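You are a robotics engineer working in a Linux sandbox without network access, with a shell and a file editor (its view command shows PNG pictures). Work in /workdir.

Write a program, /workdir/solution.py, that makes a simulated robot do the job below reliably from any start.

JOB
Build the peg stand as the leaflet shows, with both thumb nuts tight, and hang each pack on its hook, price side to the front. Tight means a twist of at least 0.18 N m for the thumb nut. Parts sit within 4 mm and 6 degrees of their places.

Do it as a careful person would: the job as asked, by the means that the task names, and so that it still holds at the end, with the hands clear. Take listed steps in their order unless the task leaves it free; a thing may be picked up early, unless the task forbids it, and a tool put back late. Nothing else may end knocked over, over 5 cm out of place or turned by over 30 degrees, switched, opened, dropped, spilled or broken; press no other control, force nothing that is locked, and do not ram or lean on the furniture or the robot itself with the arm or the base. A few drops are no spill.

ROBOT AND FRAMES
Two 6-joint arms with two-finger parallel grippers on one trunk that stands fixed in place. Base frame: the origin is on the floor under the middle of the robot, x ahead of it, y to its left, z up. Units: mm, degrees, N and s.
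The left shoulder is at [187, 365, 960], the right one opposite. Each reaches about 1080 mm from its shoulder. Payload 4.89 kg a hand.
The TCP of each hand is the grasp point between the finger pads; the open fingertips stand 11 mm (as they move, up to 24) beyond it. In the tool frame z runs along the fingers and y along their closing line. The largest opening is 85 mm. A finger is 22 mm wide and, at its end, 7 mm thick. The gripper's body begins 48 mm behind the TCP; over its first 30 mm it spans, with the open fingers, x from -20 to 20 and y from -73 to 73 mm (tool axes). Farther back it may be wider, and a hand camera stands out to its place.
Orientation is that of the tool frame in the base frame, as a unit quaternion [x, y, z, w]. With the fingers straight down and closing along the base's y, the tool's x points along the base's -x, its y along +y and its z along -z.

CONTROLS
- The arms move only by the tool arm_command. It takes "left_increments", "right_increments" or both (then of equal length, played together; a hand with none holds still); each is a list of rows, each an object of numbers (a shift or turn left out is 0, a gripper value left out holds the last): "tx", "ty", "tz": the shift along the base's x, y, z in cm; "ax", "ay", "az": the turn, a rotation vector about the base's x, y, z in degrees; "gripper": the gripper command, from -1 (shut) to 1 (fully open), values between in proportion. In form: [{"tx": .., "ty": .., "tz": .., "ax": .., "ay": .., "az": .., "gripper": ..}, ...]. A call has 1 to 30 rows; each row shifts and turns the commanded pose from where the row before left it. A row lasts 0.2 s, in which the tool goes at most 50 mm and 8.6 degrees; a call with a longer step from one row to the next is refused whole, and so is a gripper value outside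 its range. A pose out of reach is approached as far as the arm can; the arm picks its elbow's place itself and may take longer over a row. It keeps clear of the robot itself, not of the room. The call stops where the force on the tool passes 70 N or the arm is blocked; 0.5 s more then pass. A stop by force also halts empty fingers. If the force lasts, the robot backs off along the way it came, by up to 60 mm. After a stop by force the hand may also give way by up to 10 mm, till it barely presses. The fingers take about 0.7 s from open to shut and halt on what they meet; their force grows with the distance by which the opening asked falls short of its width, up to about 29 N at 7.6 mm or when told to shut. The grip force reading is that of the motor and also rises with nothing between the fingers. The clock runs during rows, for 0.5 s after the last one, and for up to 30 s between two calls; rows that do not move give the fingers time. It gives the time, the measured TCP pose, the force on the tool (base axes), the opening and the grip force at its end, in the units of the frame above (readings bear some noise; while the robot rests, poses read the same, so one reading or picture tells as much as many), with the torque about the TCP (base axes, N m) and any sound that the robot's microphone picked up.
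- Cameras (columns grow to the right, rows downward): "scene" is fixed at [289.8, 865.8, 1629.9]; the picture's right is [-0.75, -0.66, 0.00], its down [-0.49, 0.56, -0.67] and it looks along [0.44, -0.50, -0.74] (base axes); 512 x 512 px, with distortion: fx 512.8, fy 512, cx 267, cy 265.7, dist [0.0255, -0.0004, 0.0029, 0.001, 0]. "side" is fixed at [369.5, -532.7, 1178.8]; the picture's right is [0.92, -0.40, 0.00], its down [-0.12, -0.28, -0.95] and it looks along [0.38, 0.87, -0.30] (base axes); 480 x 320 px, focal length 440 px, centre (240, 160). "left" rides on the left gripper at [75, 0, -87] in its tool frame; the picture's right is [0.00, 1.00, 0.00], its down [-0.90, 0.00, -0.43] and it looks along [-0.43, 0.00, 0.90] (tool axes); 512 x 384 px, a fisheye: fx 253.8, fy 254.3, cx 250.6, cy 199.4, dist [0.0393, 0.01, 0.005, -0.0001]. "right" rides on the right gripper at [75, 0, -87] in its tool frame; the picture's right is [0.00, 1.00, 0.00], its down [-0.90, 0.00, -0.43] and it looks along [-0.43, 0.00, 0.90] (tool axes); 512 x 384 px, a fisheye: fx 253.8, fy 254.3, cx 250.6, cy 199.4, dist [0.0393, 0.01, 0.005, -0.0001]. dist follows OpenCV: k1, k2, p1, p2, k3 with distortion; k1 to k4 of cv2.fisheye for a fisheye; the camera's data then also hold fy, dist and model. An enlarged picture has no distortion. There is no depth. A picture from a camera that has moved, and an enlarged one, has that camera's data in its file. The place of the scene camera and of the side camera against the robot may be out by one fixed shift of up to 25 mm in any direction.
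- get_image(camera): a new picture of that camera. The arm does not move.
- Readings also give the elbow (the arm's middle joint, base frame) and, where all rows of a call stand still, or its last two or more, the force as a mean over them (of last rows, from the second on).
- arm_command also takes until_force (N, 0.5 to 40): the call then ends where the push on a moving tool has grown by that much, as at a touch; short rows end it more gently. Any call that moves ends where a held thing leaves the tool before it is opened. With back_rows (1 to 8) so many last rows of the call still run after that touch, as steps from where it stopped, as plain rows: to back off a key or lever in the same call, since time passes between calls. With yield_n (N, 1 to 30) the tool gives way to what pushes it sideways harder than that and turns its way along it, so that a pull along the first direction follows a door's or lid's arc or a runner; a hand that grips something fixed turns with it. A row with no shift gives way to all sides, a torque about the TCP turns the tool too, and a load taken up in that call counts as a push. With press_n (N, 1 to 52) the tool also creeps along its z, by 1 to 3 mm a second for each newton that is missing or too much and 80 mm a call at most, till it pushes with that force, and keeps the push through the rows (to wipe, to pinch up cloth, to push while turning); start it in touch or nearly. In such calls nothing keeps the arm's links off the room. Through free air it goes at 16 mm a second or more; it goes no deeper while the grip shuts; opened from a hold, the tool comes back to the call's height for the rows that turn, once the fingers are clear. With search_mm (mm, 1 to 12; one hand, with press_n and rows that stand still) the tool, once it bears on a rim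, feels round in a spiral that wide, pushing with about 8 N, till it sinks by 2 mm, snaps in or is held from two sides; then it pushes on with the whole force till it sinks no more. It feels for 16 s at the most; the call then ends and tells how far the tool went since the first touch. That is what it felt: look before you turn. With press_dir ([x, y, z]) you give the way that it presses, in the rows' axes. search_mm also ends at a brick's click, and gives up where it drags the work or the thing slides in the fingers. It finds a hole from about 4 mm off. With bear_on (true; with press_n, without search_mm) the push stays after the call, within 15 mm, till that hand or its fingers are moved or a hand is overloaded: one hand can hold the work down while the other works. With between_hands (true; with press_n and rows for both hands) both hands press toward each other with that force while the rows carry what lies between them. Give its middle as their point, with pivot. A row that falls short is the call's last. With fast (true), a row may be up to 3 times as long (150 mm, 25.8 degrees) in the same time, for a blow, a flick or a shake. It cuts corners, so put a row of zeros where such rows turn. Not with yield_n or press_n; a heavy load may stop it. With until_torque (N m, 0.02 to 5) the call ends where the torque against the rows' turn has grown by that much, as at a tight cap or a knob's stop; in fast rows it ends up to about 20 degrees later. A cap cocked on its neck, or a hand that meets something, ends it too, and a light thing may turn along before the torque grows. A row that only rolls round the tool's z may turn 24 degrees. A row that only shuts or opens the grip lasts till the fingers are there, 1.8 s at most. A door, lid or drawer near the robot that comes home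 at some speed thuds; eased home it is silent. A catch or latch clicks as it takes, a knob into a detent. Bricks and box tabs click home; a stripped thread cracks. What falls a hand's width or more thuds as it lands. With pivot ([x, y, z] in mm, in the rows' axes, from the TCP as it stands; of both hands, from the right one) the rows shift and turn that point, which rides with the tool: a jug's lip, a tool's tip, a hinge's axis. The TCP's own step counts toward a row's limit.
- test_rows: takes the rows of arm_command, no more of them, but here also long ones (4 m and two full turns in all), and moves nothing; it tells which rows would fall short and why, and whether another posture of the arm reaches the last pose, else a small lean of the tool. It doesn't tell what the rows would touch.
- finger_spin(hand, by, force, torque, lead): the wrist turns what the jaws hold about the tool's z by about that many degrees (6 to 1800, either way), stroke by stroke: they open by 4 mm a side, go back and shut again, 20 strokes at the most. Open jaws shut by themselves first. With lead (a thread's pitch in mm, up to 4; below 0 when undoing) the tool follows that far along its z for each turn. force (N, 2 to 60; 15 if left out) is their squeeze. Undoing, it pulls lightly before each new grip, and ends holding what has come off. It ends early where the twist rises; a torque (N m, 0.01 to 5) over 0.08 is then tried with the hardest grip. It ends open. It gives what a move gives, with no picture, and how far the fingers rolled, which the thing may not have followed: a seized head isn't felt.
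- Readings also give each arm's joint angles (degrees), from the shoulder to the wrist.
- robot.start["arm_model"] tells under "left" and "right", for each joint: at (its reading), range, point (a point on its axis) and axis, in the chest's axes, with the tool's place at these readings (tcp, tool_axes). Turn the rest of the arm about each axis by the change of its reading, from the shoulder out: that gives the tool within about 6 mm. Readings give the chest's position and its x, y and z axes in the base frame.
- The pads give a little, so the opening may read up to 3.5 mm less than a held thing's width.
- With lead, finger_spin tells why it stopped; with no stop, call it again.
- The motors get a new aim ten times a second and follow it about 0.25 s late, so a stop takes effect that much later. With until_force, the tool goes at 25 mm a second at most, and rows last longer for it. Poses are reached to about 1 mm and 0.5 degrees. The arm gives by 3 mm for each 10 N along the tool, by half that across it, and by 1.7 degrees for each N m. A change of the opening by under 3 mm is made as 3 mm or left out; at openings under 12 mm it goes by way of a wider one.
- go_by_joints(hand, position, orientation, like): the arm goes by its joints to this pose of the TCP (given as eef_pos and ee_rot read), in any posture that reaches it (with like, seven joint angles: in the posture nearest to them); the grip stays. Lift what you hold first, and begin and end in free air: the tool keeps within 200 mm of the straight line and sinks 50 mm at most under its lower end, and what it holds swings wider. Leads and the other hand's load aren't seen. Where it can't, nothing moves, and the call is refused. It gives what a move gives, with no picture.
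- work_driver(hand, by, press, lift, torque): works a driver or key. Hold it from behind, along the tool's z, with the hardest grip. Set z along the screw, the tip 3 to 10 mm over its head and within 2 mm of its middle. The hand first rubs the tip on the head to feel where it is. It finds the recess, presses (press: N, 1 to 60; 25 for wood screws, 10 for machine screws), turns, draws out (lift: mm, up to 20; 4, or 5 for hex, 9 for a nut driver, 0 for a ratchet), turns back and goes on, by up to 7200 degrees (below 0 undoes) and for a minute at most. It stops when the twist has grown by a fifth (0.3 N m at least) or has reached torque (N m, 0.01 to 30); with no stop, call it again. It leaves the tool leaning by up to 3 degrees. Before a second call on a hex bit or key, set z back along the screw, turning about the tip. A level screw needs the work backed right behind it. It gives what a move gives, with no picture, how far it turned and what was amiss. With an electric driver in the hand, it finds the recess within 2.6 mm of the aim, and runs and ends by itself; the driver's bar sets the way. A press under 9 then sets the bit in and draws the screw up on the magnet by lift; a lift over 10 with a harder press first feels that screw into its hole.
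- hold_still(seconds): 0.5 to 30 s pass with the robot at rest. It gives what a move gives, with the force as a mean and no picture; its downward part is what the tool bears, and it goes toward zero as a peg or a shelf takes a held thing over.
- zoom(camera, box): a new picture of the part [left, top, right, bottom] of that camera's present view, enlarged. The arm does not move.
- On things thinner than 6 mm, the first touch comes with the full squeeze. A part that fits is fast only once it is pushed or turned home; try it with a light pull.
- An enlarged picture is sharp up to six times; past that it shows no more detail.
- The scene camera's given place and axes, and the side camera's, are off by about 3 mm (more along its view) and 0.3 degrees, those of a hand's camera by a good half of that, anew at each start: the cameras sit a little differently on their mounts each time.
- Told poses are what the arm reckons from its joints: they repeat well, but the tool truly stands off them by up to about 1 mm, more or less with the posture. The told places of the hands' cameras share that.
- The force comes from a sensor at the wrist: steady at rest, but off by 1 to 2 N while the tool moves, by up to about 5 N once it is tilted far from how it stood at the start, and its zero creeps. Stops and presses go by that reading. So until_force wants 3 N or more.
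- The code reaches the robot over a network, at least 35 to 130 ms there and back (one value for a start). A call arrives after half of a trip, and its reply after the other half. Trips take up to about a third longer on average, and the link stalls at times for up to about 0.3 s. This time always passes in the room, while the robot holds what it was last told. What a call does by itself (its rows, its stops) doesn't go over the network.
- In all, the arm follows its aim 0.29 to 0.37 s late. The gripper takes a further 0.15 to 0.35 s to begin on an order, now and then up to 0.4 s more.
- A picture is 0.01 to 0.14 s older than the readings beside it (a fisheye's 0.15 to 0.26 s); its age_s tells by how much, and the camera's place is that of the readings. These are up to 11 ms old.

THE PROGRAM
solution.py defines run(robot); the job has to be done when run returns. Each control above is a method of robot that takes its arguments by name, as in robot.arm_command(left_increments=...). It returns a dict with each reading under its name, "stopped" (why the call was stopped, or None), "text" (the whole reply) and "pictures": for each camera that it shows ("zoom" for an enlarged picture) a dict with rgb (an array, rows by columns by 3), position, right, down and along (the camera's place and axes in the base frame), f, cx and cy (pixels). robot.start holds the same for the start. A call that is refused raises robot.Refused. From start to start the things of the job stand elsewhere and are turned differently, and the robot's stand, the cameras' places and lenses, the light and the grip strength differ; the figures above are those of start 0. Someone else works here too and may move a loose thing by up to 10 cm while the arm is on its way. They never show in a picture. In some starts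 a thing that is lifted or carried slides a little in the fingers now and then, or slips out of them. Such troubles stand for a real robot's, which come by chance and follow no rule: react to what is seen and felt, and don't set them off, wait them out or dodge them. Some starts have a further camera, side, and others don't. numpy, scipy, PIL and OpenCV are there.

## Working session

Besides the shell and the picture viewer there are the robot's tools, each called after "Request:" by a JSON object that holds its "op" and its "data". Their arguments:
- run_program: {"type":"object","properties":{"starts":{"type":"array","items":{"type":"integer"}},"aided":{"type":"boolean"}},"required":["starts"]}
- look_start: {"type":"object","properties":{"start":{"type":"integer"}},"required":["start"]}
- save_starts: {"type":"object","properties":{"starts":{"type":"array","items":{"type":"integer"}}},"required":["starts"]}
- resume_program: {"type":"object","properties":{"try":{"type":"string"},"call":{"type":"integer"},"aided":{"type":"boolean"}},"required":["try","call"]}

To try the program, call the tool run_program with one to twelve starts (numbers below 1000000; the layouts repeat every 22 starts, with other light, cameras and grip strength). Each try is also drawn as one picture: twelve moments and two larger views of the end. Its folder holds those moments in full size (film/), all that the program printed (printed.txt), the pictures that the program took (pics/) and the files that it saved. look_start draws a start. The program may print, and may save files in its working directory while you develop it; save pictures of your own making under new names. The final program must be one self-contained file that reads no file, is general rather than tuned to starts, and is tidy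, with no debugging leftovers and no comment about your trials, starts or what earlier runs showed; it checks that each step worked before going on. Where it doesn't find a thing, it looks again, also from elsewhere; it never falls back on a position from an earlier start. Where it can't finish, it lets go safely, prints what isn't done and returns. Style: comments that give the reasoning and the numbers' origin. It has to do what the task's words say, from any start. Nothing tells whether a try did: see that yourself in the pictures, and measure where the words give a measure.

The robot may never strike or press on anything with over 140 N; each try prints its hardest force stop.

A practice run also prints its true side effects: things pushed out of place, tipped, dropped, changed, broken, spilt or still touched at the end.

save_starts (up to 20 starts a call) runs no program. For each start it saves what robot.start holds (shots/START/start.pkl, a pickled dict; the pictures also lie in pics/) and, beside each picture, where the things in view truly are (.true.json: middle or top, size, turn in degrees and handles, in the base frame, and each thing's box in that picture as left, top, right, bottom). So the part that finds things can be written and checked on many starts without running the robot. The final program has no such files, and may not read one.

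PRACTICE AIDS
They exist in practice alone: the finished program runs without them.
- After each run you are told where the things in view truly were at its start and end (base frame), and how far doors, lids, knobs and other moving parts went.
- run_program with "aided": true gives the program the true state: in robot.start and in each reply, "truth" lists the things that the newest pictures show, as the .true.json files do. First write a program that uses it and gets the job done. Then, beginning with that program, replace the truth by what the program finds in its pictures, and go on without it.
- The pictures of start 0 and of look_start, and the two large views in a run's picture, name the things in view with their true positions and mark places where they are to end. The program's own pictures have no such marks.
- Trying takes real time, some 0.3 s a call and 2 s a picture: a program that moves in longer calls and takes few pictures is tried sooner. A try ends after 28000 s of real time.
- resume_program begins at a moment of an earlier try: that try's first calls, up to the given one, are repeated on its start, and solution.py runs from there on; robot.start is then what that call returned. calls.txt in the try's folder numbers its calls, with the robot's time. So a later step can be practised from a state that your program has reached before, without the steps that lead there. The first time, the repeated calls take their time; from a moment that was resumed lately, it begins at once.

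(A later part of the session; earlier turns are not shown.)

Request:
{"op": "run_program", "data": {"starts": [17,18,19,20,21,34]}}

```text
start 17: the program ran to its end; ended at 1105 s after 471 calls; force stops 0; side effects: none; picture: runs/038_start17/film.png
truly, at the start (base frame, mm): stand post middle [710.0, 700.0, 854.0], turned -90.0 degrees; stand post middle [710.0, 610.0, 854.0], turned -90.0 degrees; notched rail middle [646.0, 398.0, 761.0], turned -71.0 degrees; display hook middle [861.0, 745.0, 781.0], turned -90.0 degrees; tea infuser pack middle [858.0, 68.0, 805.0], turned -90.0 degrees; display hook middle [861.0, 670.0, 781.0], turned -90.0 degrees; bottle stopper pack middle [858.0, -19.0, 805.0], turned -90.0 degrees; display hook middle [861.0, 595.0, 781.0], turned -90.0 degrees; oil pourer pack middle [931.0, 151.0, 760.0], turned -107.0 degrees; thumb nut middle [715.0, 130.0, 758.0], turned -90.0 degrees; thumb nut middle [715.0, 45.0, 758.0], turned -90.0 degrees; tea towel middle [773.0, -147.0, 780.0], its own corners [[745.0, -114.0, 745.0], [868.0, -192.0, 745.0], [837.0, -108.0, 745.0], [672.0, -121.0, 745.0]], 17% lying open; blue towel tub middle [790.0, -165.0, 767.0], turned -90.0 degrees; brown work board middle [795.0, 370.0, 764.0], turned -90.0 degrees; stand foot middle [822.0, 370.0, 769.0], turned -90.0 degrees
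truly, at the end (base frame, mm): stand post middle [860.0, 240.0, 860.0], turned -91.0 degrees; stand post middle [860.0, 500.0, 860.0], turned -92.0 degrees; notched rail middle [860.0, 370.0, 942.0], turned 90.0 degrees; display hook middle [826.0, 294.0, 943.0], turned -90.0 degrees; tea infuser pack middle [827.0, 444.0, 886.0], turned -90.0 degrees; display hook middle [826.0, 369.0, 943.0], turned -90.0 degrees; bottle stopper pack middle [827.0, 369.0, 886.0], turned -90.0 degrees; display hook middle [826.0, 444.0, 943.0], turned -90.0 degrees; oil pourer pack middle [828.0, 294.0, 886.0], turned -90.0 degrees; thumb nut middle [860.0, 500.0, 964.0], turned -121.0 degrees; thumb nut middle [860.0, 240.0, 964.0], turned -96.0 degrees
The stand is built and the packs are hung.

start 18: the program ran to its end; ended at 967 s after 453 calls; force stops 0; side effects: none; picture: runs/038_start18/film.png
truly, at the start (base frame, mm): stand post middle [710.0, 650.0, 854.0], turned -90.0 degrees; stand post middle [710.0, 560.0, 854.0], turned -90.0 degrees; notched rail middle [660.0, 401.0, 761.0], turned -72.0 degrees; display hook middle [861.0, 695.0, 781.0], turned -90.0 degrees; tea infuser pack middle [855.0, 18.0, 805.0], turned -90.0 degrees; display hook middle [861.0, 620.0, 781.0], turned -90.0 degrees; bottle stopper pack middle [855.0, -69.0, 805.0], turned -90.0 degrees; display hook middle [861.0, 545.0, 781.0], turned -90.0 degrees; oil pourer pack middle [855.0, 105.0, 805.0], turned -90.0 degrees; thumb nut middle [698.0, 88.0, 758.0], turned 162.0 degrees; thumb nut middle [715.0, -5.0, 758.0], turned -90.0 degrees; tea towel middle [773.0, -197.0, 780.0], its own corners [[745.0, -164.0, 745.0], [868.0, -242.0, 745.0], [837.0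, -158.0, 745.0], [672.0, -171.0, 745.0]], 17% lying open; blue towel tub middle [790.0, -215.0, 767.0], turned -90.0 degrees; brown work board middle [795.0, 320.0, 764.0], turned -90.0 degrees
truly, at the end (base frame, mm): stand post middle [860.0, 190.0, 860.0], turned -92.0 degrees; stand post middle [860.0, 450.0, 860.0], turned -92.0 degrees; notched rail middle [860.0, 320.0, 942.0], turned -90.0 degrees; display hook middle [826.0, 245.0, 943.0], turned -90.0 degrees; tea infuser pack middle [826.0, 395.0, 886.0], turned -90.0 degrees; display hook middle [826.0, 319.0, 943.0], turned -90.0 degrees; bottle stopper pack middle [825.0, 319.0, 886.0], turned -90.0 degrees; display hook middle [826.0, 395.0, 943.0], turned -90.0 degrees; oil pourer pack middle [826.0, 245.0, 886.0], turned -90.0 degrees; thumb nut middle [860.0, 450.0, 964.0], turned 133.0 degrees; thumb nut middle [860.0, 190.0, 964.0], turned -114.0 degrees
The stand is built and the packs are hung.

start 19: the program ran to its end; ended at 1097 s after 485 calls; force stops 0; side effects: none; picture: runs/038_start19/film.png
truly, at the start (base frame, mm): stand post middle [710.0, 750.0, 854.0], turned -90.0 degrees; stand post middle [710.0, 660.0, 854.0], turned -90.0 degrees; notched rail middle [644.0, 449.0, 761.0], turned 89.0 degrees; display hook middle [861.0, 795.0, 781.0], turned -90.0 degrees; tea infuser pack middle [855.0, 118.0, 805.0], turned -90.0 degrees; display hook middle [861.0, 720.0, 781.0], turned -90.0 degrees; bottle stopper pack middle [855.0, 31.0, 805.0], turned -90.0 degrees; display hook middle [861.0, 645.0, 781.0], turned -90.0 degrees; oil pourer pack middle [855.0, 205.0, 805.0], turned -90.0 degrees; thumb nut middle [715.0, 180.0, 758.0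], turned -90.0 degrees; thumb nut middle [730.0, 93.0, 758.0], turned -23.0 degrees
truly, at the end (base frame, mm): stand post middle [860.0, 290.0, 860.0], turned -92.0 degrees; stand post middle [860.0, 550.0, 860.0], turned -92.0 degrees; notched rail middle [860.0, 420.0, 942.0], turned -90.0 degrees; display hook middle [826.0, 346.0, 943.0], turned -90.0 degrees; tea infuser pack middle [825.0, 493.0, 886.0], turned -90.0 degrees; display hook middle [826.0, 420.0, 943.0], turned -90.0 degrees; bottle stopper pack middle [825.0, 420.0, 886.0], turned -90.0 degrees; display hook middle [826.0, 494.0, 943.0], turned -90.0 degrees; oil pourer pack middle [827.0, 346.0, 886.0], turned -90.0 degrees; thumb nut middle [860.0, 550.0, 964.0], turned -107.0 degrees; thumb nut middle [860.0, 290.0, 964.0], turned -46.0 degrees
right thumb nut: the right thumb nut does not sit right
The stand is built and the packs are hung.

start 20: the program ran to its end; ended at 987 s after 453 calls; force stops 0; side effects: none; picture: runs/038_start20/film.png
truly, at the start (base frame, mm): stand post middle [710.0, 700.0, 854.0], turned -90.0 degrees; stand post middle [710.0, 610.0, 854.0], turned -90.0 degrees; notched rail middle [685.0, 370.0, 761.0], turned -90.0 degrees; display hook middle [861.0, 745.0, 781.0], turned -90.0 degrees; tea infuser pack middle [855.0, 68.0, 805.0], turned -90.0 degrees; display hook middle [861.0, 670.0, 781.0], turned -90.0 degrees; bottle stopper pack middle [855.0, -19.0, 805.0], turned -90.0 degrees; display hook middle [861.0, 595.0, 781.0], turned -90.0 degrees; oil pourer pack middle [855.0, 155.0, 805.0], turned -90.0 degrees; thumb nut middle [696.0, 122.0, 758.0], turned 135.0 degrees; thumb nut middle [698.0, 36.0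, 758.0], turned -33.0 degrees; tea towel middle [773.0, -147.0, 780.0], its own corners [[745.0, -114.0, 745.0], [868.0, -192.0, 745.0], [837.0, -108.0, 745.0], [672.0, -121.0, 745.0]], 17% lying open; blue towel tub middle [790.0, -165.0, 767.0], turned -90.0 degrees; brown work board middle [795.0, 370.0, 764.0], turned -90.0 degrees
truly, at the end (base frame, mm): stand post middle [860.0, 240.0, 860.0], turned -92.0 degrees; stand post middle [860.0, 500.0, 860.0], turned -92.0 degrees; notched rail middle [860.0, 369.0, 942.0], turned -90.0 degrees; display hook middle [826.0, 295.0, 943.0], turned -90.0 degrees; tea infuser pack middle [827.0, 444.0, 886.0], turned -90.0 degrees; display hook middle [826.0, 370.0, 943.0], turned -90.0 degrees; bottle stopper pack middle [826.0, 370.0, 886.0], turned -90.0 degrees; display hook middle [826.0, 445.0, 943.0], turned -90.0 degrees; oil pourer pack middle [826.0, 296.0, 886.0], turned -90.0 degrees; thumb nut middle [860.0, 500.0, 964.0], turned 111.0 degrees; thumb nut middle [860.0, 240.0, 964.0], turned -58.0 degrees
The stand is built and the packs are hung.

start 21: the program ran to its end; ended at 1029 s after 454 calls; force stops 0; side effects: none; picture: runs/038_start21/film.png
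truly, at the start (base frame, mm): stand post middle [710.0, 700.0, 854.0], turned -90.0 degrees; stand post middle [710.0, 610.0, 854.0], turned -90.0 degrees; notched rail middle [638.0, 371.0, 761.0], turned 99.0 degrees; display hook middle [861.0, 745.0, 781.0], turned -90.0 degrees; tea infuser pack middle [855.0, 68.0, 805.0], turned -90.0 degrees; display hook middle [861.0, 670.0, 781.0], turned -90.0 degrees; bottle stopper pack middle [855.0, -19.0, 805.0], turned -90.0 degrees; display hook middle [861.0, 595.0, 781.0], turned -90.0 degrees; oil pourer pack middle [855.0, 155.0, 805.0], turned -90.0 degrees; thumb nut middle [722.0, 142.0, 758.0], turned 104.0 degrees; thumb nut middle [715.0, 45.0, 758.0], turned -90.0 degrees; tea towel middle [773.0, -147.0, 780.0], its own corners [[745.0, -114.0, 745.0], [868.0, -192.0, 745.0], [837.0, -108.0, 745.0], [672.0, -121.0, 745.0]], 17% lying open; blue towel tub middle [790.0, -165.0, 767.0], turned -90.0 degrees
truly, at the end (base frame, mm): stand post middle [860.0, 240.0, 860.0], turned -92.0 degrees; stand post middle [860.0, 500.0, 860.0], turned -92.0 degrees; notched rail middle [860.0, 370.0, 942.0], turned -90.0 degrees; display hook middle [826.0, 295.0, 943.0], turned -90.0 degrees; tea infuser pack middle [825.0, 445.0, 886.0], turned -90.0 degrees; display hook middle [826.0, 370.0, 943.0], turned -90.0 degrees; bottle stopper pack middle [826.0, 370.0, 886.0], turned -90.0 degrees; display hook middle [826.0, 445.0, 943.0], turned -90.0 degrees; oil pourer pack middle [826.0, 295.0, 886.0], turned -90.0 degrees; thumb nut middle [860.0, 500.0, 964.0], turned 75.0 degrees; thumb nut middle [860.0, 240.0, 964.0], turned -113.0 degrees
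The stand is built and the packs are hung.

start 34: the program ran to its end; ended at 1019 s after 454 calls; force stops 0; side effects: none; picture: runs/038_start34/film.png
truly, at the start (base frame, mm): stand post middle [710.0, 700.0, 854.0], turned -90.0 degrees; stand post middle [710.0, 610.0, 854.0], turned -90.0 degrees; notched rail middle [606.0, 353.0, 749.0], turned -92.0 degrees; display hook middle [861.0, 745.0, 781.0], turned -90.0 degrees; tea infuser pack middle [855.0, 68.0, 805.0], turned -90.0 degrees; display hook middle [861.0, 670.0, 781.0], turned -90.0 degrees; bottle stopper pack middle [855.0, -19.0, 805.0], turned -90.0 degrees; display hook middle [861.0, 595.0, 781.0], turned -90.0 degrees; oil pourer pack middle [855.0, 155.0, 805.0], turned -90.0 degrees; thumb nut middle [718.0, 140.0, 758.0], turned 159.0 degrees; thumb nut middle [715.0, 45.0, 758.0], turned -90.0 degrees; tea towel middle [773.0, -147.0, 780.0], its own corners [[745.0, -114.0, 745.0], [868.0, -192.0, 745.0], [837.0, -108.0, 745.0], [672.0, -121.0, 745.0]], 17% lying open; blue towel tub middle [790.0, -165.0, 767.0], turned -90.0 degrees
truly, at the end (base frame, mm): stand post middle [860.0, 240.0, 860.0], turned -92.0 degrees; stand post middle [860.0, 500.0, 860.0], turned -92.0 degrees; notched rail middle [860.0, 370.0, 942.0], turned 90.0 degrees; display hook middle [827.0, 295.0, 943.0], turned -90.0 degrees; tea infuser pack middle [826.0, 445.0, 886.0], turned -90.0 degrees; display hook middle [826.0, 370.0, 943.0], turned -90.0 degrees; bottle stopper pack middle [827.0, 369.0, 886.0], turned -90.0 degrees; display hook middle [826.0, 445.0, 943.0], turned -90.0 degrees; oil pourer pack middle [827.0, 295.0, 886.0], turned -90.0 degrees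; thumb nut middle [860.0, 500.0, 964.0], turned 134.0 degrees; thumb nut middle [860.0, 240.0, 964.0], turned -114.0 degrees
The stand is built and the packs are hung.
```

View /workdir/runs/038_start19/film.png

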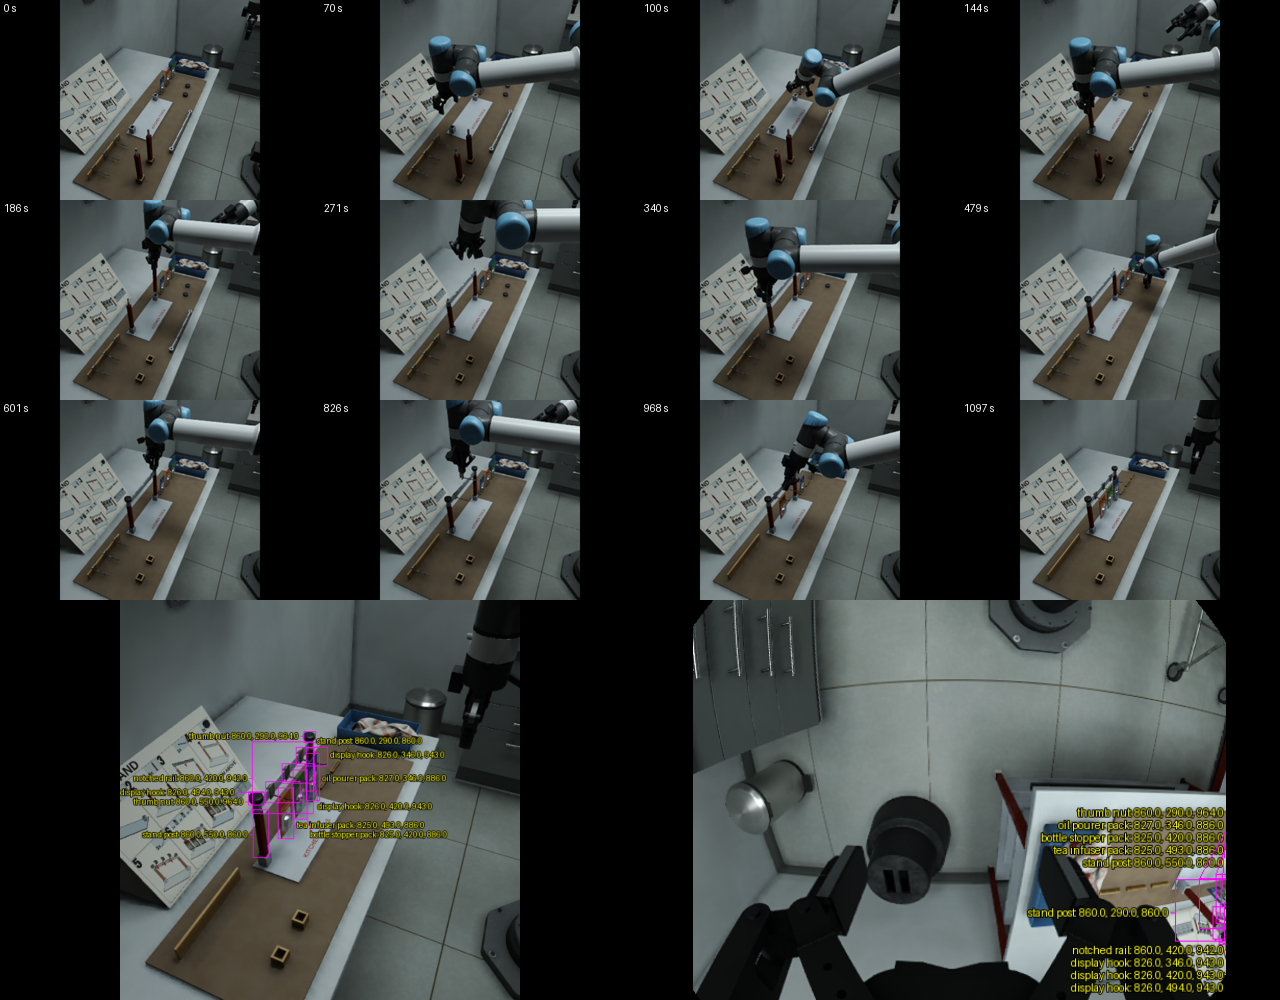

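```bash
cd /workdir; for s in 17 19; do grep -n "finger_spin" runs/038_start$s/calls.txt | cut -c1-200; done; ls runs/038_start19; sed -n 195,262p runs/038_start19/calls.txt | cut -c1-70 | awk '{printf "%s %s %s; ", $1,$2,$4}'; echo; ls runs/038_start19/pics | grep png | sed -n '70,110p' | tr '\n' ' '
```

```text
195:195 417.9 s finger_spin
196:196 432.1 s finger_spin
271:271 610.1 s finger_spin
272:272 624.2 s finger_spin
192:192 416.4 s finger_spin
193:193 430.1 s finger_spin
299:299 682.9 s finger_spin
300:300 696.6 s finger_spin
calls.txt
film
film.png
pics
printed.txt
solution.py
195 435.4 arm_command; 196 435.5 zoom; 197 439.1 arm_command; 198 439.1 zoom; 199 443.2 arm_command; 200 443.2 zoom; 201 446.9 arm_command; 202 446.9 zoom; 203 451.4 arm_command; 204 451.4 zoom; 205 455.1 arm_command; 206 455.2 zoom; 207 459.2 arm_command; 208 459.3 zoom; 209 462.9 arm_command; 210 463.0 zoom; 211 467.3 arm_command; 212 467.4 zoom; 213 470.9 arm_command; 214 471.0 zoom; 215 474.3 arm_command; 216 474.4 zoom; 217 476.2 arm_command; 218 479.4 arm_command; 219 481.0 arm_command; 220 484.5 arm_command; 221 488.0 arm_command; 222 492.1 arm_command; 223 492.2 zoom; 224 492.6 zoom; 225 492.6 zoom; 226 495.1 arm_command; 227 495.1 zoom; 228 495.3 zoom; 229 497.3 arm_command; 230 499.7 arm_command; 231 501.2 arm_command; 232 503.7 arm_command; 233 507.7 arm_command; 234 510.3 arm_command; 235 510.4 zoom; 236 513.9 arm_command; 237 514.0 zoom; 238 516.0 arm_command; 239 519.4 arm_command; 240 520.9 arm_command; 241 520.9 zoom; 242 523.5 arm_command; 243 524.4 arm_command; 244 524.5 zoom; 245 526.7 arm_command; 246 527.6 arm_command; 247 527.7 zoom; 248 530.3 arm_command; 249 531.1 arm_command; 250 531.3 zoom; 251 533.9 arm_command; 252 534.7 arm_command; 253 534.8 zoom; 254 537.0 arm_command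; 255 537.8 arm_command; 256 537.9 zoom; 257 570.0 arm_command; 258 570.1 zoom; 259 573.7 arm_command; 260 573.8 zoom; 261 577.7 arm_command; 262 577.8 zoom; 
234_zoom.png 236_zoom.png 238_zoom.png 241_zoom.png 243_zoom.png 245_zoom.png 247_zoom.png 249_zoom.png 251_zoom.png 259_zoom.png 260_zoom.png 261_zoom.png 263_zoom.png 264_zoom.png 272_zoom.png 274_zoom.png 278_zoom.png 281_zoom.png 284_zoom.png 287_zoom.png 291_zoom.png 294_zoom.png 297_zoom.png 299_zoom.png 301_zoom.png 303_zoom.png 305_zoom.png 307_zoom.png 345_zoom.png 348_zoom.png 350_zoom.png 352_zoom.png 354_zoom.png 356_zoom.png 358_zoom.png 360_zoom.png 362_zoom.png 370_zoom.png 371_zoom.png 372_zoom.png 374_zoom.png 
```

```bash
cd /workdir && cmp solution.py final_v2.py && echo same && wc solution.py && ls runs | tail -20
```

```text
same
  2200  13584 109158 solution.py
033_start47
033_start48
033_start51
034_start67
034_start68
034_start72
034_start74
035_start72
036_start67
037_start12
037_start13
037_start14
037_start15
037_start16
038_start17
038_start18
038_start19
038_start20
038_start21
038_start34
```

Request:
{"op": "run_program", "data": {"starts": [89,94,105,58,59,100]}}

```text
start 89: the program ran to its end; ended at 1842 s after 682 calls; force stops 0; side effects: none; picture: runs/039_start89/film.png
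truly, at the start (base frame, mm): stand post middle [710.0, 700.0, 854.0], turned -90.0 degrees; stand post middle [710.0, 610.0, 854.0], turned -90.0 degrees; notched rail middle [697.0, 372.0, 761.0], turned 81.0 degrees; display hook middle [861.0, 745.0, 781.0], turned -90.0 degrees; tea infuser pack middle [858.0, 68.0, 805.0], turned -90.0 degrees; display hook middle [861.0, 670.0, 781.0], turned -90.0 degrees; bottle stopper pack middle [899.0, -22.0, 760.0], turned -90.0 degrees; display hook middle [861.0, 595.0, 781.0], turned -90.0 degrees; oil pourer pack middle [897.0, 162.0, 763.0], turned 91.0 degrees; thumb nut middle [707.0, 150.0, 758.0], turned 17.0 degrees; thumb nut middle [715.0, 45.0, 758.0], turned -90.0 degrees; tea towel middle [773.0, -147.0, 780.0], its own corners [[745.0, -114.0, 745.0], [868.0, -192.0, 745.0], [837.0, -108.0, 745.0], [672.0, -121.0, 745.0]], 17% lying open; blue towel tub middle [790.0, -165.0, 767.0], turned -90.0 degrees; brown work board middle [795.0, 370.0, 764.0], turned -90.0 degrees; stand foot middle [823.0, 370.0, 769.0], turned -90.0 degrees
truly, at the end (base frame, mm): stand post middle [860.0, 240.0, 860.0], turned -92.0 degrees; stand post middle [860.0, 500.0, 860.0], turned -92.0 degrees; notched rail middle [860.0, 370.0, 942.0], turned -90.0 degrees; display hook middle [826.0, 295.0, 943.0], turned -90.0 degrees; tea infuser pack middle [827.0, 445.0, 886.0], turned -90.0 degrees; display hook middle [826.0, 371.0, 943.0], turned -90.0 degrees; bottle stopper pack middle [828.0, 371.0, 886.0], turned -90.0 degrees; display hook middle [826.0, 445.0, 943.0], turned -90.0 degrees; oil pourer pack middle [827.0, 295.0, 886.0], turned -90.0 degrees; thumb nut middle [860.0, 500.0, 964.0], turned -10.0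 degrees; thumb nut middle [860.0, 240.0, 964.0], turned -104.0 degrees
rail: the rail meets nothing where it should sit
rail: the part is not to be seen in the hand
rail: a move stopped in row 21 (left hand): the held thing left the tool; the commanded pose is now the measured one
blue pack: a move stopped in row 27 (left hand): the held thing left the tool; the commanded pose is now the measured one
The stand is built and the packs are hung.

start 94: the program ran to its end; ended at 1077 s after 467 calls; force stops 0; side effects: none; picture: runs/039_start94/film.png
truly, at the start (base frame, mm): stand post middle [710.0, 700.0, 854.0], turned -90.0 degrees; stand post middle [710.0, 610.0, 854.0], turned -90.0 degrees; notched rail middle [665.0, 365.0, 761.0], turned -97.0 degrees; display hook middle [861.0, 745.0, 781.0], turned -90.0 degrees; tea infuser pack middle [935.0, 71.0, 760.0], turned -91.0 degrees; display hook middle [861.0, 670.0, 781.0], turned -90.0 degrees; bottle stopper pack middle [852.0, -19.0, 805.0], turned -90.0 degrees; display hook middle [861.0, 595.0, 781.0], turned -90.0 degrees; oil pourer pack middle [858.0, 155.0, 805.0], turned -90.0 degrees; thumb nut middle [699.0, 124.0, 758.0], turned 48.0 degrees; thumb nut middle [707.0, 31.0, 758.0], turned 174.0 degrees; tea towel middle [773.0, -147.0, 780.0], its own corners [[745.0, -114.0, 745.0], [868.0, -192.0, 745.0], [837.0, -108.0, 745.0], [672.0, -121.0, 745.0]], 17% lying open; blue towel tub middle [790.0, -165.0, 767.0], turned -90.0 degrees
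truly, at the end (base frame, mm): stand post middle [860.0, 240.0, 860.0], turned -92.0 degrees; stand post middle [860.0, 500.0, 860.0], turned -92.0 degrees; notched rail middle [860.0, 370.0, 942.0], turned -90.0 degrees; display hook middle [826.0, 296.0, 943.0], turned -90.0 degrees; tea infuser pack middle [828.0, 445.0, 886.0], turned -90.0 degrees; display hook middle [826.0, 371.0, 943.0], turned -90.0 degrees; bottle stopper pack middle [827.0, 371.0, 886.0], turned -90.0 degrees; display hook middle [826.0, 445.0, 943.0], turned -90.0 degrees; oil pourer pack middle [827.0, 296.0, 886.0], turned -90.0 degrees; thumb nut middle [860.0, 500.0, 964.0], turned 23.0 degrees; thumb nut middle [860.0, 240.0, 964.0], turned 163.0 degrees
The stand is built and the packs are hung.

start 105: the program ran to its end; ended at 1258 s after 504 calls; force stops 0; side effects: none; picture: runs/039_start105/film.png
truly, at the start (base frame, mm): stand post middle [710.0, 700.0, 854.0], turned -90.0 degrees; stand post middle [710.0, 610.0, 854.0], turned -90.0 degrees; notched rail middle [646.0, 398.0, 761.0], turned -71.0 degrees; display hook middle [861.0, 745.0, 781.0], turned -90.0 degrees; tea infuser pack middle [858.0, 68.0, 805.0], turned -90.0 degrees; display hook middle [861.0, 670.0, 781.0], turned -90.0 degrees; bottle stopper pack middle [858.0, -19.0, 805.0], turned -90.0 degrees; display hook middle [861.0, 595.0, 781.0], turned -90.0 degrees; oil pourer pack middle [931.0, 151.0, 760.0], turned -107.0 degrees; thumb nut middle [715.0, 130.0, 758.0], turned -90.0 degrees; thumb nut middle [715.0, 45.0, 758.0], turned -90.0 degrees; tea towel middle [773.0, -147.0, 780.0], its own corners [[745.0, -114.0, 745.0], [868.0, -192.0, 745.0],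 [837.0, -108.0, 745.0], [672.0, -121.0, 745.0]], 17% lying open; blue towel tub middle [790.0, -165.0, 767.0], turned -90.0 degrees
truly, at the end (base frame, mm): stand post middle [860.0, 240.0, 860.0], turned -91.0 degrees; stand post middle [860.0, 500.0, 860.0], turned -92.0 degrees; notched rail middle [859.0, 370.0, 942.0], turned 90.0 degrees; display hook middle [826.0, 294.0, 943.0], turned -90.0 degrees; tea infuser pack middle [827.0, 445.0, 886.0], turned -90.0 degrees; display hook middle [826.0, 370.0, 943.0], turned -90.0 degrees; bottle stopper pack middle [825.0, 369.0, 886.0], turned -90.0 degrees; display hook middle [826.0, 445.0, 943.0], turned -90.0 degrees; oil pourer pack middle [826.0, 294.0, 886.0], turned -90.0 degrees; thumb nut middle [860.0, 500.0, 964.0], turned -127.0 degrees; thumb nut middle [860.0, 240.0, 964.0], turned -107.0 degrees
left thumb nut: the thumb nut is no longer where it was
The stand is built and the packs are hung.

start 58: the program ran to its end; ended at 1030 s after 454 calls; force stops 0; side effects: none; picture: runs/039_start58/film.png
truly, at the start (base frame, mm): stand post middle [710.0, 650.0, 854.0], turned -90.0 degrees; stand post middle [710.0, 560.0, 854.0], turned -90.0 degrees; notched rail middle [676.0, 318.0, 761.0], turned 83.0 degrees; display hook middle [861.0, 695.0, 781.0], turned -90.0 degrees; tea infuser pack middle [855.0, 18.0, 805.0], turned -90.0 degrees; display hook middle [861.0, 620.0, 781.0], turned -90.0 degrees; bottle stopper pack middle [855.0, -69.0, 805.0], turned -90.0 degrees; display hook middle [861.0, 545.0, 781.0], turned -90.0 degrees; oil pourer pack middle [855.0, 105.0, 805.0], turned -90.0 degrees; thumb nut middle [698.0, 76.0, 758.0], turned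 -65.0 degrees; thumb nut middle [707.0, 14.0, 758.0], turned -138.0 degrees; tea towel middle [773.0, -197.0, 780.0], its own corners [[745.0, -164.0, 745.0], [868.0, -242.0, 745.0], [837.0, -158.0, 745.0], [672.0, -171.0, 745.0]], 17% lying open; blue towel tub middle [790.0, -215.0, 767.0], turned -90.0 degrees; brown work board middle [795.0, 320.0, 764.0], turned -90.0 degrees; stand foot middle [823.0, 320.0, 769.0], turned -90.0 degrees
truly, at the end (base frame, mm): stand post middle [860.0, 190.0, 860.0], turned -92.0 degrees; stand post middle [860.0, 450.0, 860.0], turned -92.0 degrees; notched rail middle [860.0, 320.0, 942.0], turned -90.0 degrees; display hook middle [826.0, 244.0, 943.0], turned -90.0 degrees; tea infuser pack middle [826.0, 395.0, 886.0], turned -90.0 degrees; display hook middle [826.0, 320.0, 943.0], turned -90.0 degrees; bottle stopper pack middle [825.0, 320.0, 886.0], turned -90.0 degrees; display hook middle [826.0, 395.0, 943.0], turned -90.0 degrees; oil pourer pack middle [826.0, 244.0, 886.0], turned -90.0 degrees; thumb nut middle [860.0, 450.0, 964.0], turned -91.0 degrees; thumb nut middle [860.0, 190.0, 964.0], turned -159.0 degrees
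The stand is built and the packs are hung.

start 59: the program ran to its end; ended at 989 s after 453 calls; force stops 0; side effects: none; picture: runs/039_start59/film.png
truly, at the start (base frame, mm): stand post middle [710.0, 750.0, 854.0], turned -90.0 degrees; stand post middle [710.0, 660.0, 854.0], turned -90.0 degrees; notched rail middle [685.0, 420.0, 761.0], turned -90.0 degrees; display hook middle [861.0, 795.0, 781.0], turned -90.0 degrees; tea infuser pack middle [855.0, 118.0, 805.0], turned -90.0 degrees; display hook middle [861.0, 720.0, 781.0], turned -90.0 degrees; bottle stopper pack middle [855.0, 31.0, 805.0], turned -90.0 degrees; display hook middle [861.0, 645.0, 781.0], turned -90.0 degrees; oil pourer pack middle [855.0, 205.0, 805.0], turned -90.0 degrees; thumb nut middle [727.0, 166.0, 758.0], turned 32.0 degrees; thumb nut middle [715.0, 95.0, 758.0], turned -90.0 degrees; tea towel middle [773.0, -97.0, 780.0], its own corners [[745.0, -64.0, 745.0], [868.0, -142.0, 745.0], [837.0, -58.0, 745.0], [672.0, -71.0, 745.0]], 17% lying open; blue towel tub middle [790.0, -115.0, 767.0], turned -90.0 degrees; brown work board middle [795.0, 420.0, 764.0], turned -90.0 degrees; stand foot middle [823.0, 420.0, 769.0], turned -90.0 degrees
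truly, at the end (base frame, mm): stand post middle [860.0, 290.0, 860.0], turned -91.0 degrees; stand post middle [860.0, 550.0, 860.0], turned -92.0 degrees; notched rail middle [860.0, 420.0, 942.0], turned -90.0 degrees; display hook middle [827.0, 345.0, 943.0], turned -90.0 degrees; tea infuser pack middle [825.0, 496.0, 886.0], turned -90.0 degrees; display hook middle [826.0, 419.0, 943.0], turned -90.0 degrees; bottle stopper pack middle [826.0, 419.0, 886.0], turned -90.0 degrees; display hook middle [826.0, 496.0, 943.0], turned -90.0 degrees; oil pourer pack middle [826.0, 345.0, 886.0], turned -90.0 degrees; thumb nut middle [860.0, 550.0, 964.0], turned 5.0 degrees; thumb nut middle [860.0, 291.0, 964.0], turned -106.0 degrees
The stand is built and the packs are hung.

start 100: the program ran to its end; ended at 1059 s after 454 calls; force stops 0; side effects: none; picture: runs/039_start100/film.png
truly, at the start (base frame, mm): stand post middle [710.0, 700.0, 854.0], turned -90.0 degrees; stand post middle [710.0, 610.0, 854.0], turned -90.0 degrees; notched rail middle [606.0, 353.0, 749.0], turned -92.0 degrees; display hook middle [861.0, 745.0, 781.0], turned -90.0 degrees; tea infuser pack middle [855.0, 68.0, 805.0], turned -90.0 degrees; display hook middle [861.0, 670.0, 781.0], turned -90.0 degrees; bottle stopper pack middle [855.0, -19.0, 805.0], turned -90.0 degrees; display hook middle [861.0, 595.0, 781.0], turned -90.0 degrees; oil pourer pack middle [855.0, 155.0, 805.0], turned -90.0 degrees; thumb nut middle [718.0, 140.0, 758.0], turned 159.0 degrees; thumb nut middle [715.0, 45.0, 758.0], turned -90.0 degrees; tea towel middle [773.0, -147.0, 780.0], its own corners [[745.0, -114.0, 745.0], [868.0, -192.0, 745.0],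 [837.0, -108.0, 745.0], [672.0, -121.0, 745.0]], 17% lying open; blue towel tub middle [790.0, -165.0, 767.0], turned -90.0 degrees
truly, at the end (base frame, mm): stand post middle [860.0, 239.0, 860.0], turned -92.0 degrees; stand post middle [860.0, 500.0, 860.0], turned -92.0 degrees; notched rail middle [860.0, 370.0, 942.0], turned 90.0 degrees; display hook middle [826.0, 294.0, 943.0], turned -90.0 degrees; tea infuser pack middle [828.0, 444.0, 886.0], turned -90.0 degrees; display hook middle [826.0, 369.0, 943.0], turned -90.0 degrees; bottle stopper pack middle [827.0, 369.0, 886.0], turned -90.0 degrees; display hook middle [827.0, 444.0, 943.0], turned -90.0 degrees; oil pourer pack middle [827.0, 294.0, 886.0], turned -90.0 degrees; thumb nut middle [860.0, 500.0, 964.0], turned 132.0 degrees; thumb nut middle [860.0, 239.0, 964.0], turned -147.0 degrees
The stand is built and the packs are hung.
```

View /workdir/runs/039_start89/film.png

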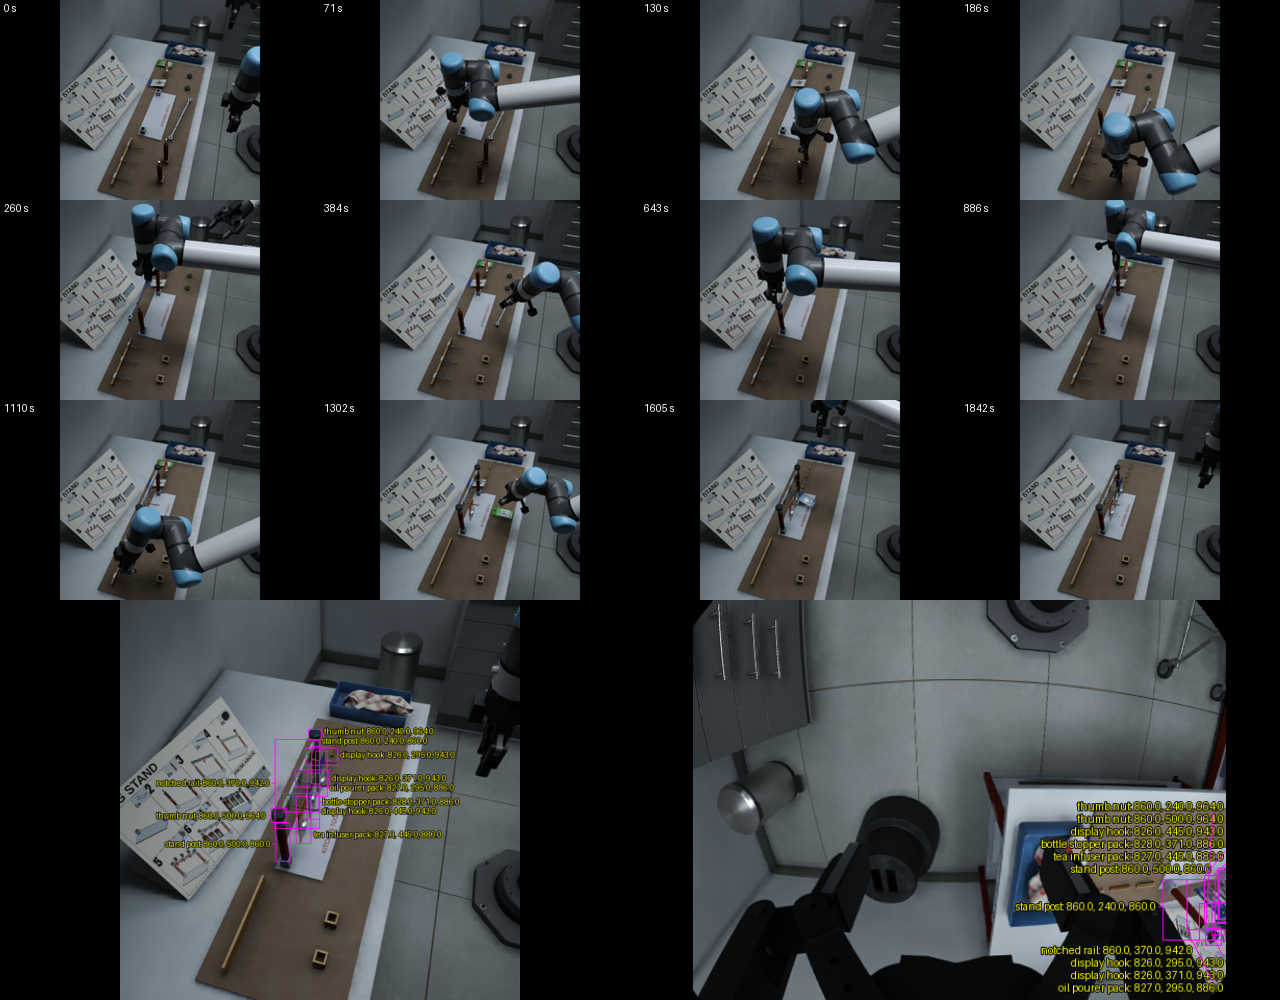

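```bash
cd /workdir; ls runs/039_start89 runs/039_start89/film; cat runs/039_start89/printed.txt; head -5 runs/039_start89/calls.txt; grep -n -i "left the tool\|thud\|stopped" runs/039_start89/calls.txt | head -30
```

```text
runs/039_start89:
calls.txt
film
film.png
pics
printed.txt
solution.py

runs/039_start89/film:
00_0s.png
01_71s.png
02_130s.png
03_186s.png
04_260s.png
05_384s.png
06_643s.png
07_886s.png
08_1110s.png
09_1302s.png
10_1605s.png
11_1842s.png
rail: the rail meets nothing where it should sit
rail: the part is not to be seen in the hand
rail: a move stopped in row 21 (left hand): the held thing left the tool; the commanded pose is now the measured one
blue pack: a move stopped in row 27 (left hand): the held thing left the tool; the commanded pose is now the measured one
The stand is built and the packs are hung.
1 3.0 s arm_command
2 5.4 s arm_command
3 8.2 s arm_command
4 8.3 s get_image
5 10.0 s arm_command
```

```bash
cd /workdir && awk '$2>255 && $2<470' runs/039_start89/calls.txt | tr '\n' ';' | sed 's/arm_command/A/g; s/get_image/G/g' ; echo; ls runs/039_start89/pics | wc -l; ls runs/039_start89/pics | grep png | tr '\n' ' ' | cut -c1-5000
```

```text
122 255.8 s A;123 259.8 s A;124 259.9 s zoom;125 260.2 s zoom;126 260.3 s zoom;127 263.2 s A;128 263.3 s zoom;129 263.5 s zoom;130 266.1 s A;131 271.6 s A;132 273.0 s A;133 276.3 s A;134 280.3 s A;135 281.9 s A;136 285.9 s A;137 286.1 s zoom;138 286.4 s zoom;139 286.5 s zoom;140 288.7 s A;141 292.8 s A;142 299.9 s A;143 304.1 s A;144 305.5 s A;145 307.9 s A;146 310.8 s A;147 312.8 s A;148 312.9 s zoom;149 315.6 s A;150 316.6 s A;151 316.8 s zoom;152 319.1 s A;153 320.1 s A;154 320.2 s zoom;155 322.9 s A;156 323.9 s A;157 324.0 s zoom;158 326.7 s A;159 327.8 s A;160 327.9 s zoom;161 330.1 s A;162 331.1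 s A;163 331.2 s zoom;164 364.4 s A;165 364.6 s zoom;166 368.3 s A;167 368.4 s zoom;168 372.5 s A;169 372.7 s zoom;170 376.4 s A;171 376.6 s zoom;172 380.5 s A;173 380.7 s zoom;174 384.4 s A;175 384.5 s zoom;176 407.3 s A;177 407.4 s zoom;178 410.6 s A;179 410.7 s zoom;180 432.8 s A;181 432.9 s zoom;182 434.9 s A;183 438.1 s A;184 439.7 s A;185 443.3 s A;186 448.4 s A;187 449.8 s A;188 451.2 s A;189 453.1 s A;190 454.9 s A;191 455.0 s zoom;192 457.7 s A;193 458.7 s A;194 458.8 s zoom;195 461.1 s A;196 462.1 s A;197 462.2 s zoom;198 464.9 s A;199 465.9 s A;200 466.1 s zoom;201 468.8 s A;202 469.7 s A;203 469.9 s zoom;
466
000_left.png 000_right.png 000_scene.png 000_side.png 005_left.png 009_zoom.png 012_zoom.png 016_zoom.png 019_zoom.png 023_zoom.png 026_zoom.png 029_zoom.png 031_zoom.png 034_zoom.png 036_zoom.png 039_zoom.png 041_zoom.png 044_zoom.png 046_zoom.png 048_zoom.png 051_zoom.png 053_zoom.png 056_zoom.png 058_zoom.png 061_zoom.png 063_zoom.png 066_zoom.png 067_zoom.png 069_zoom.png 072_zoom.png 074_zoom.png 083_right.png 084_zoom.png 085_zoom.png 086_zoom.png 089_zoom.png 090_zoom.png 099_zoom.png 101_zoom.png 103_zoom.png 106_zoom.png 108_zoom.png 117_zoom.png 118_zoom.png 119_zoom.png 121_zoom.png 122_zoom.png 131_zoom.png 133_zoom.png 135_zoom.png 138_zoom.png 140_zoom.png 150_zoom.png 151_zoom.png 152_zoom.png 154_zoom.png 155_zoom.png 164_zoom.png 165_zoom.png 166_zoom.png 177_zoom.png 180_zoom.png 183_zoom.png 186_zoom.png 190_zoom.png 193_zoom.png 196_zoom.png 198_zoom.png 200_zoom.png 202_zoom.png 204_zoom.png 207_zoom.png 210_zoom.png 212_zoom.png 215_zoom.png 225_zoom.png 229_zoom.png 232_zoom.png 235_zoom.png 238_zoom.png 241_zoom.png 244_zoom.png 246_zoom.png 248_zoom.png 250_zoom.png 252_zoom.png 254_zoom.png 257_zoom.png 264_zoom.png 265_zoom.png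 266_zoom.png 268_zoom.png 269_zoom.png 277_zoom.png 279_zoom.png 281_zoom.png 283_zoom.png 285_zoom.png 293_zoom.png 294_zoom.png 295_zoom.png 297_zoom.png 298_zoom.png 306_zoom.png 308_zoom.png 346_zoom.png 348_zoom.png 350_zoom.png 352_zoom.png 354_zoom.png 356_zoom.png 358_zoom.png 360_zoom.png 362_zoom.png 365_zoom.png 367_zoom.png 374_zoom.png 375_zoom.png 376_zoom.png 378_zoom.png 379_zoom.png 389_zoom.png 391_zoom.png 428_zoom.png 430_zoom.png 432_zoom.png 434_zoom.png 436_zoom.png 438_zoom.png 440_zoom.png 443_zoom.png 445_zoom.png 452_zoom.png 453_zoom.png 454_zoom.png 456_zoom.png 457_zoom.png 464_zoom.png 466_zoom.png 469_zoom.png 471_zoom.png 473_zoom.png 480_zoom.png 481_zoom.png 482_zoom.png 484_zoom.png 485_zoom.png 492_zoom.png 494_zoom.png 497_zoom.png 499_zoom.png 501_zoom.png 508_zoom.png 509_zoom.png 510_zoom.png 512_zoom.png 513_zoom.png 520_zoom.png 522_zoom.png 525_zoom.png 527_zoom.png 529_zoom.png 536_zoom.png 537_zoom.png 538_zoom.png 540_zoom.png 541_zoom.png 544_zoom.png 545_zoom.png 551_zoom.png 553_zoom.png 556_zoom.png 558_zoom.png 560_zoom.png 570_zoom.png 573_zoom.png 575_zoom.png 582_zoom.png 583_zoom.png 584_zoom.png 586_zoom.png 587_zoom.png 590_zoom.png 591_zoom.png 598_zoom.png 600_zoom.png 602_zoom.png 604_zoom.png 606_zoom.png 617_zoom.png 619_zoom.png 621_zoom.png 628_zoom.png 629_zoom.png 630_zoom.png 632_zoom.png 633_zoom.png 637_zoom.png 638_zoom.png 644_zoom.png 646_zoom.png 648_zoom.png 658_zoom.png 661_zoom.png 664_zoom.png 667_zoom.png 670_zoom.png 674_zoom.png 676_zoom.png 678_zoom.png 680_zoom.png 682_zoom.png 684_zoom.png 695_zoom.png 697_zoom.png 699_zoom.png 706_zoom.png 707_zoom.png 708_zoom.png 710_zoom.png 711_zoom.png 714_zoom.png 715_zoom.png 722_zoom.png 724_zoom.png 726_zoom.png 728_zoom.png 730_zoom.png 732_zoom.png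 734_zoom.png 736_zoom.png 738_zoom.png 740_zoom.png 
```

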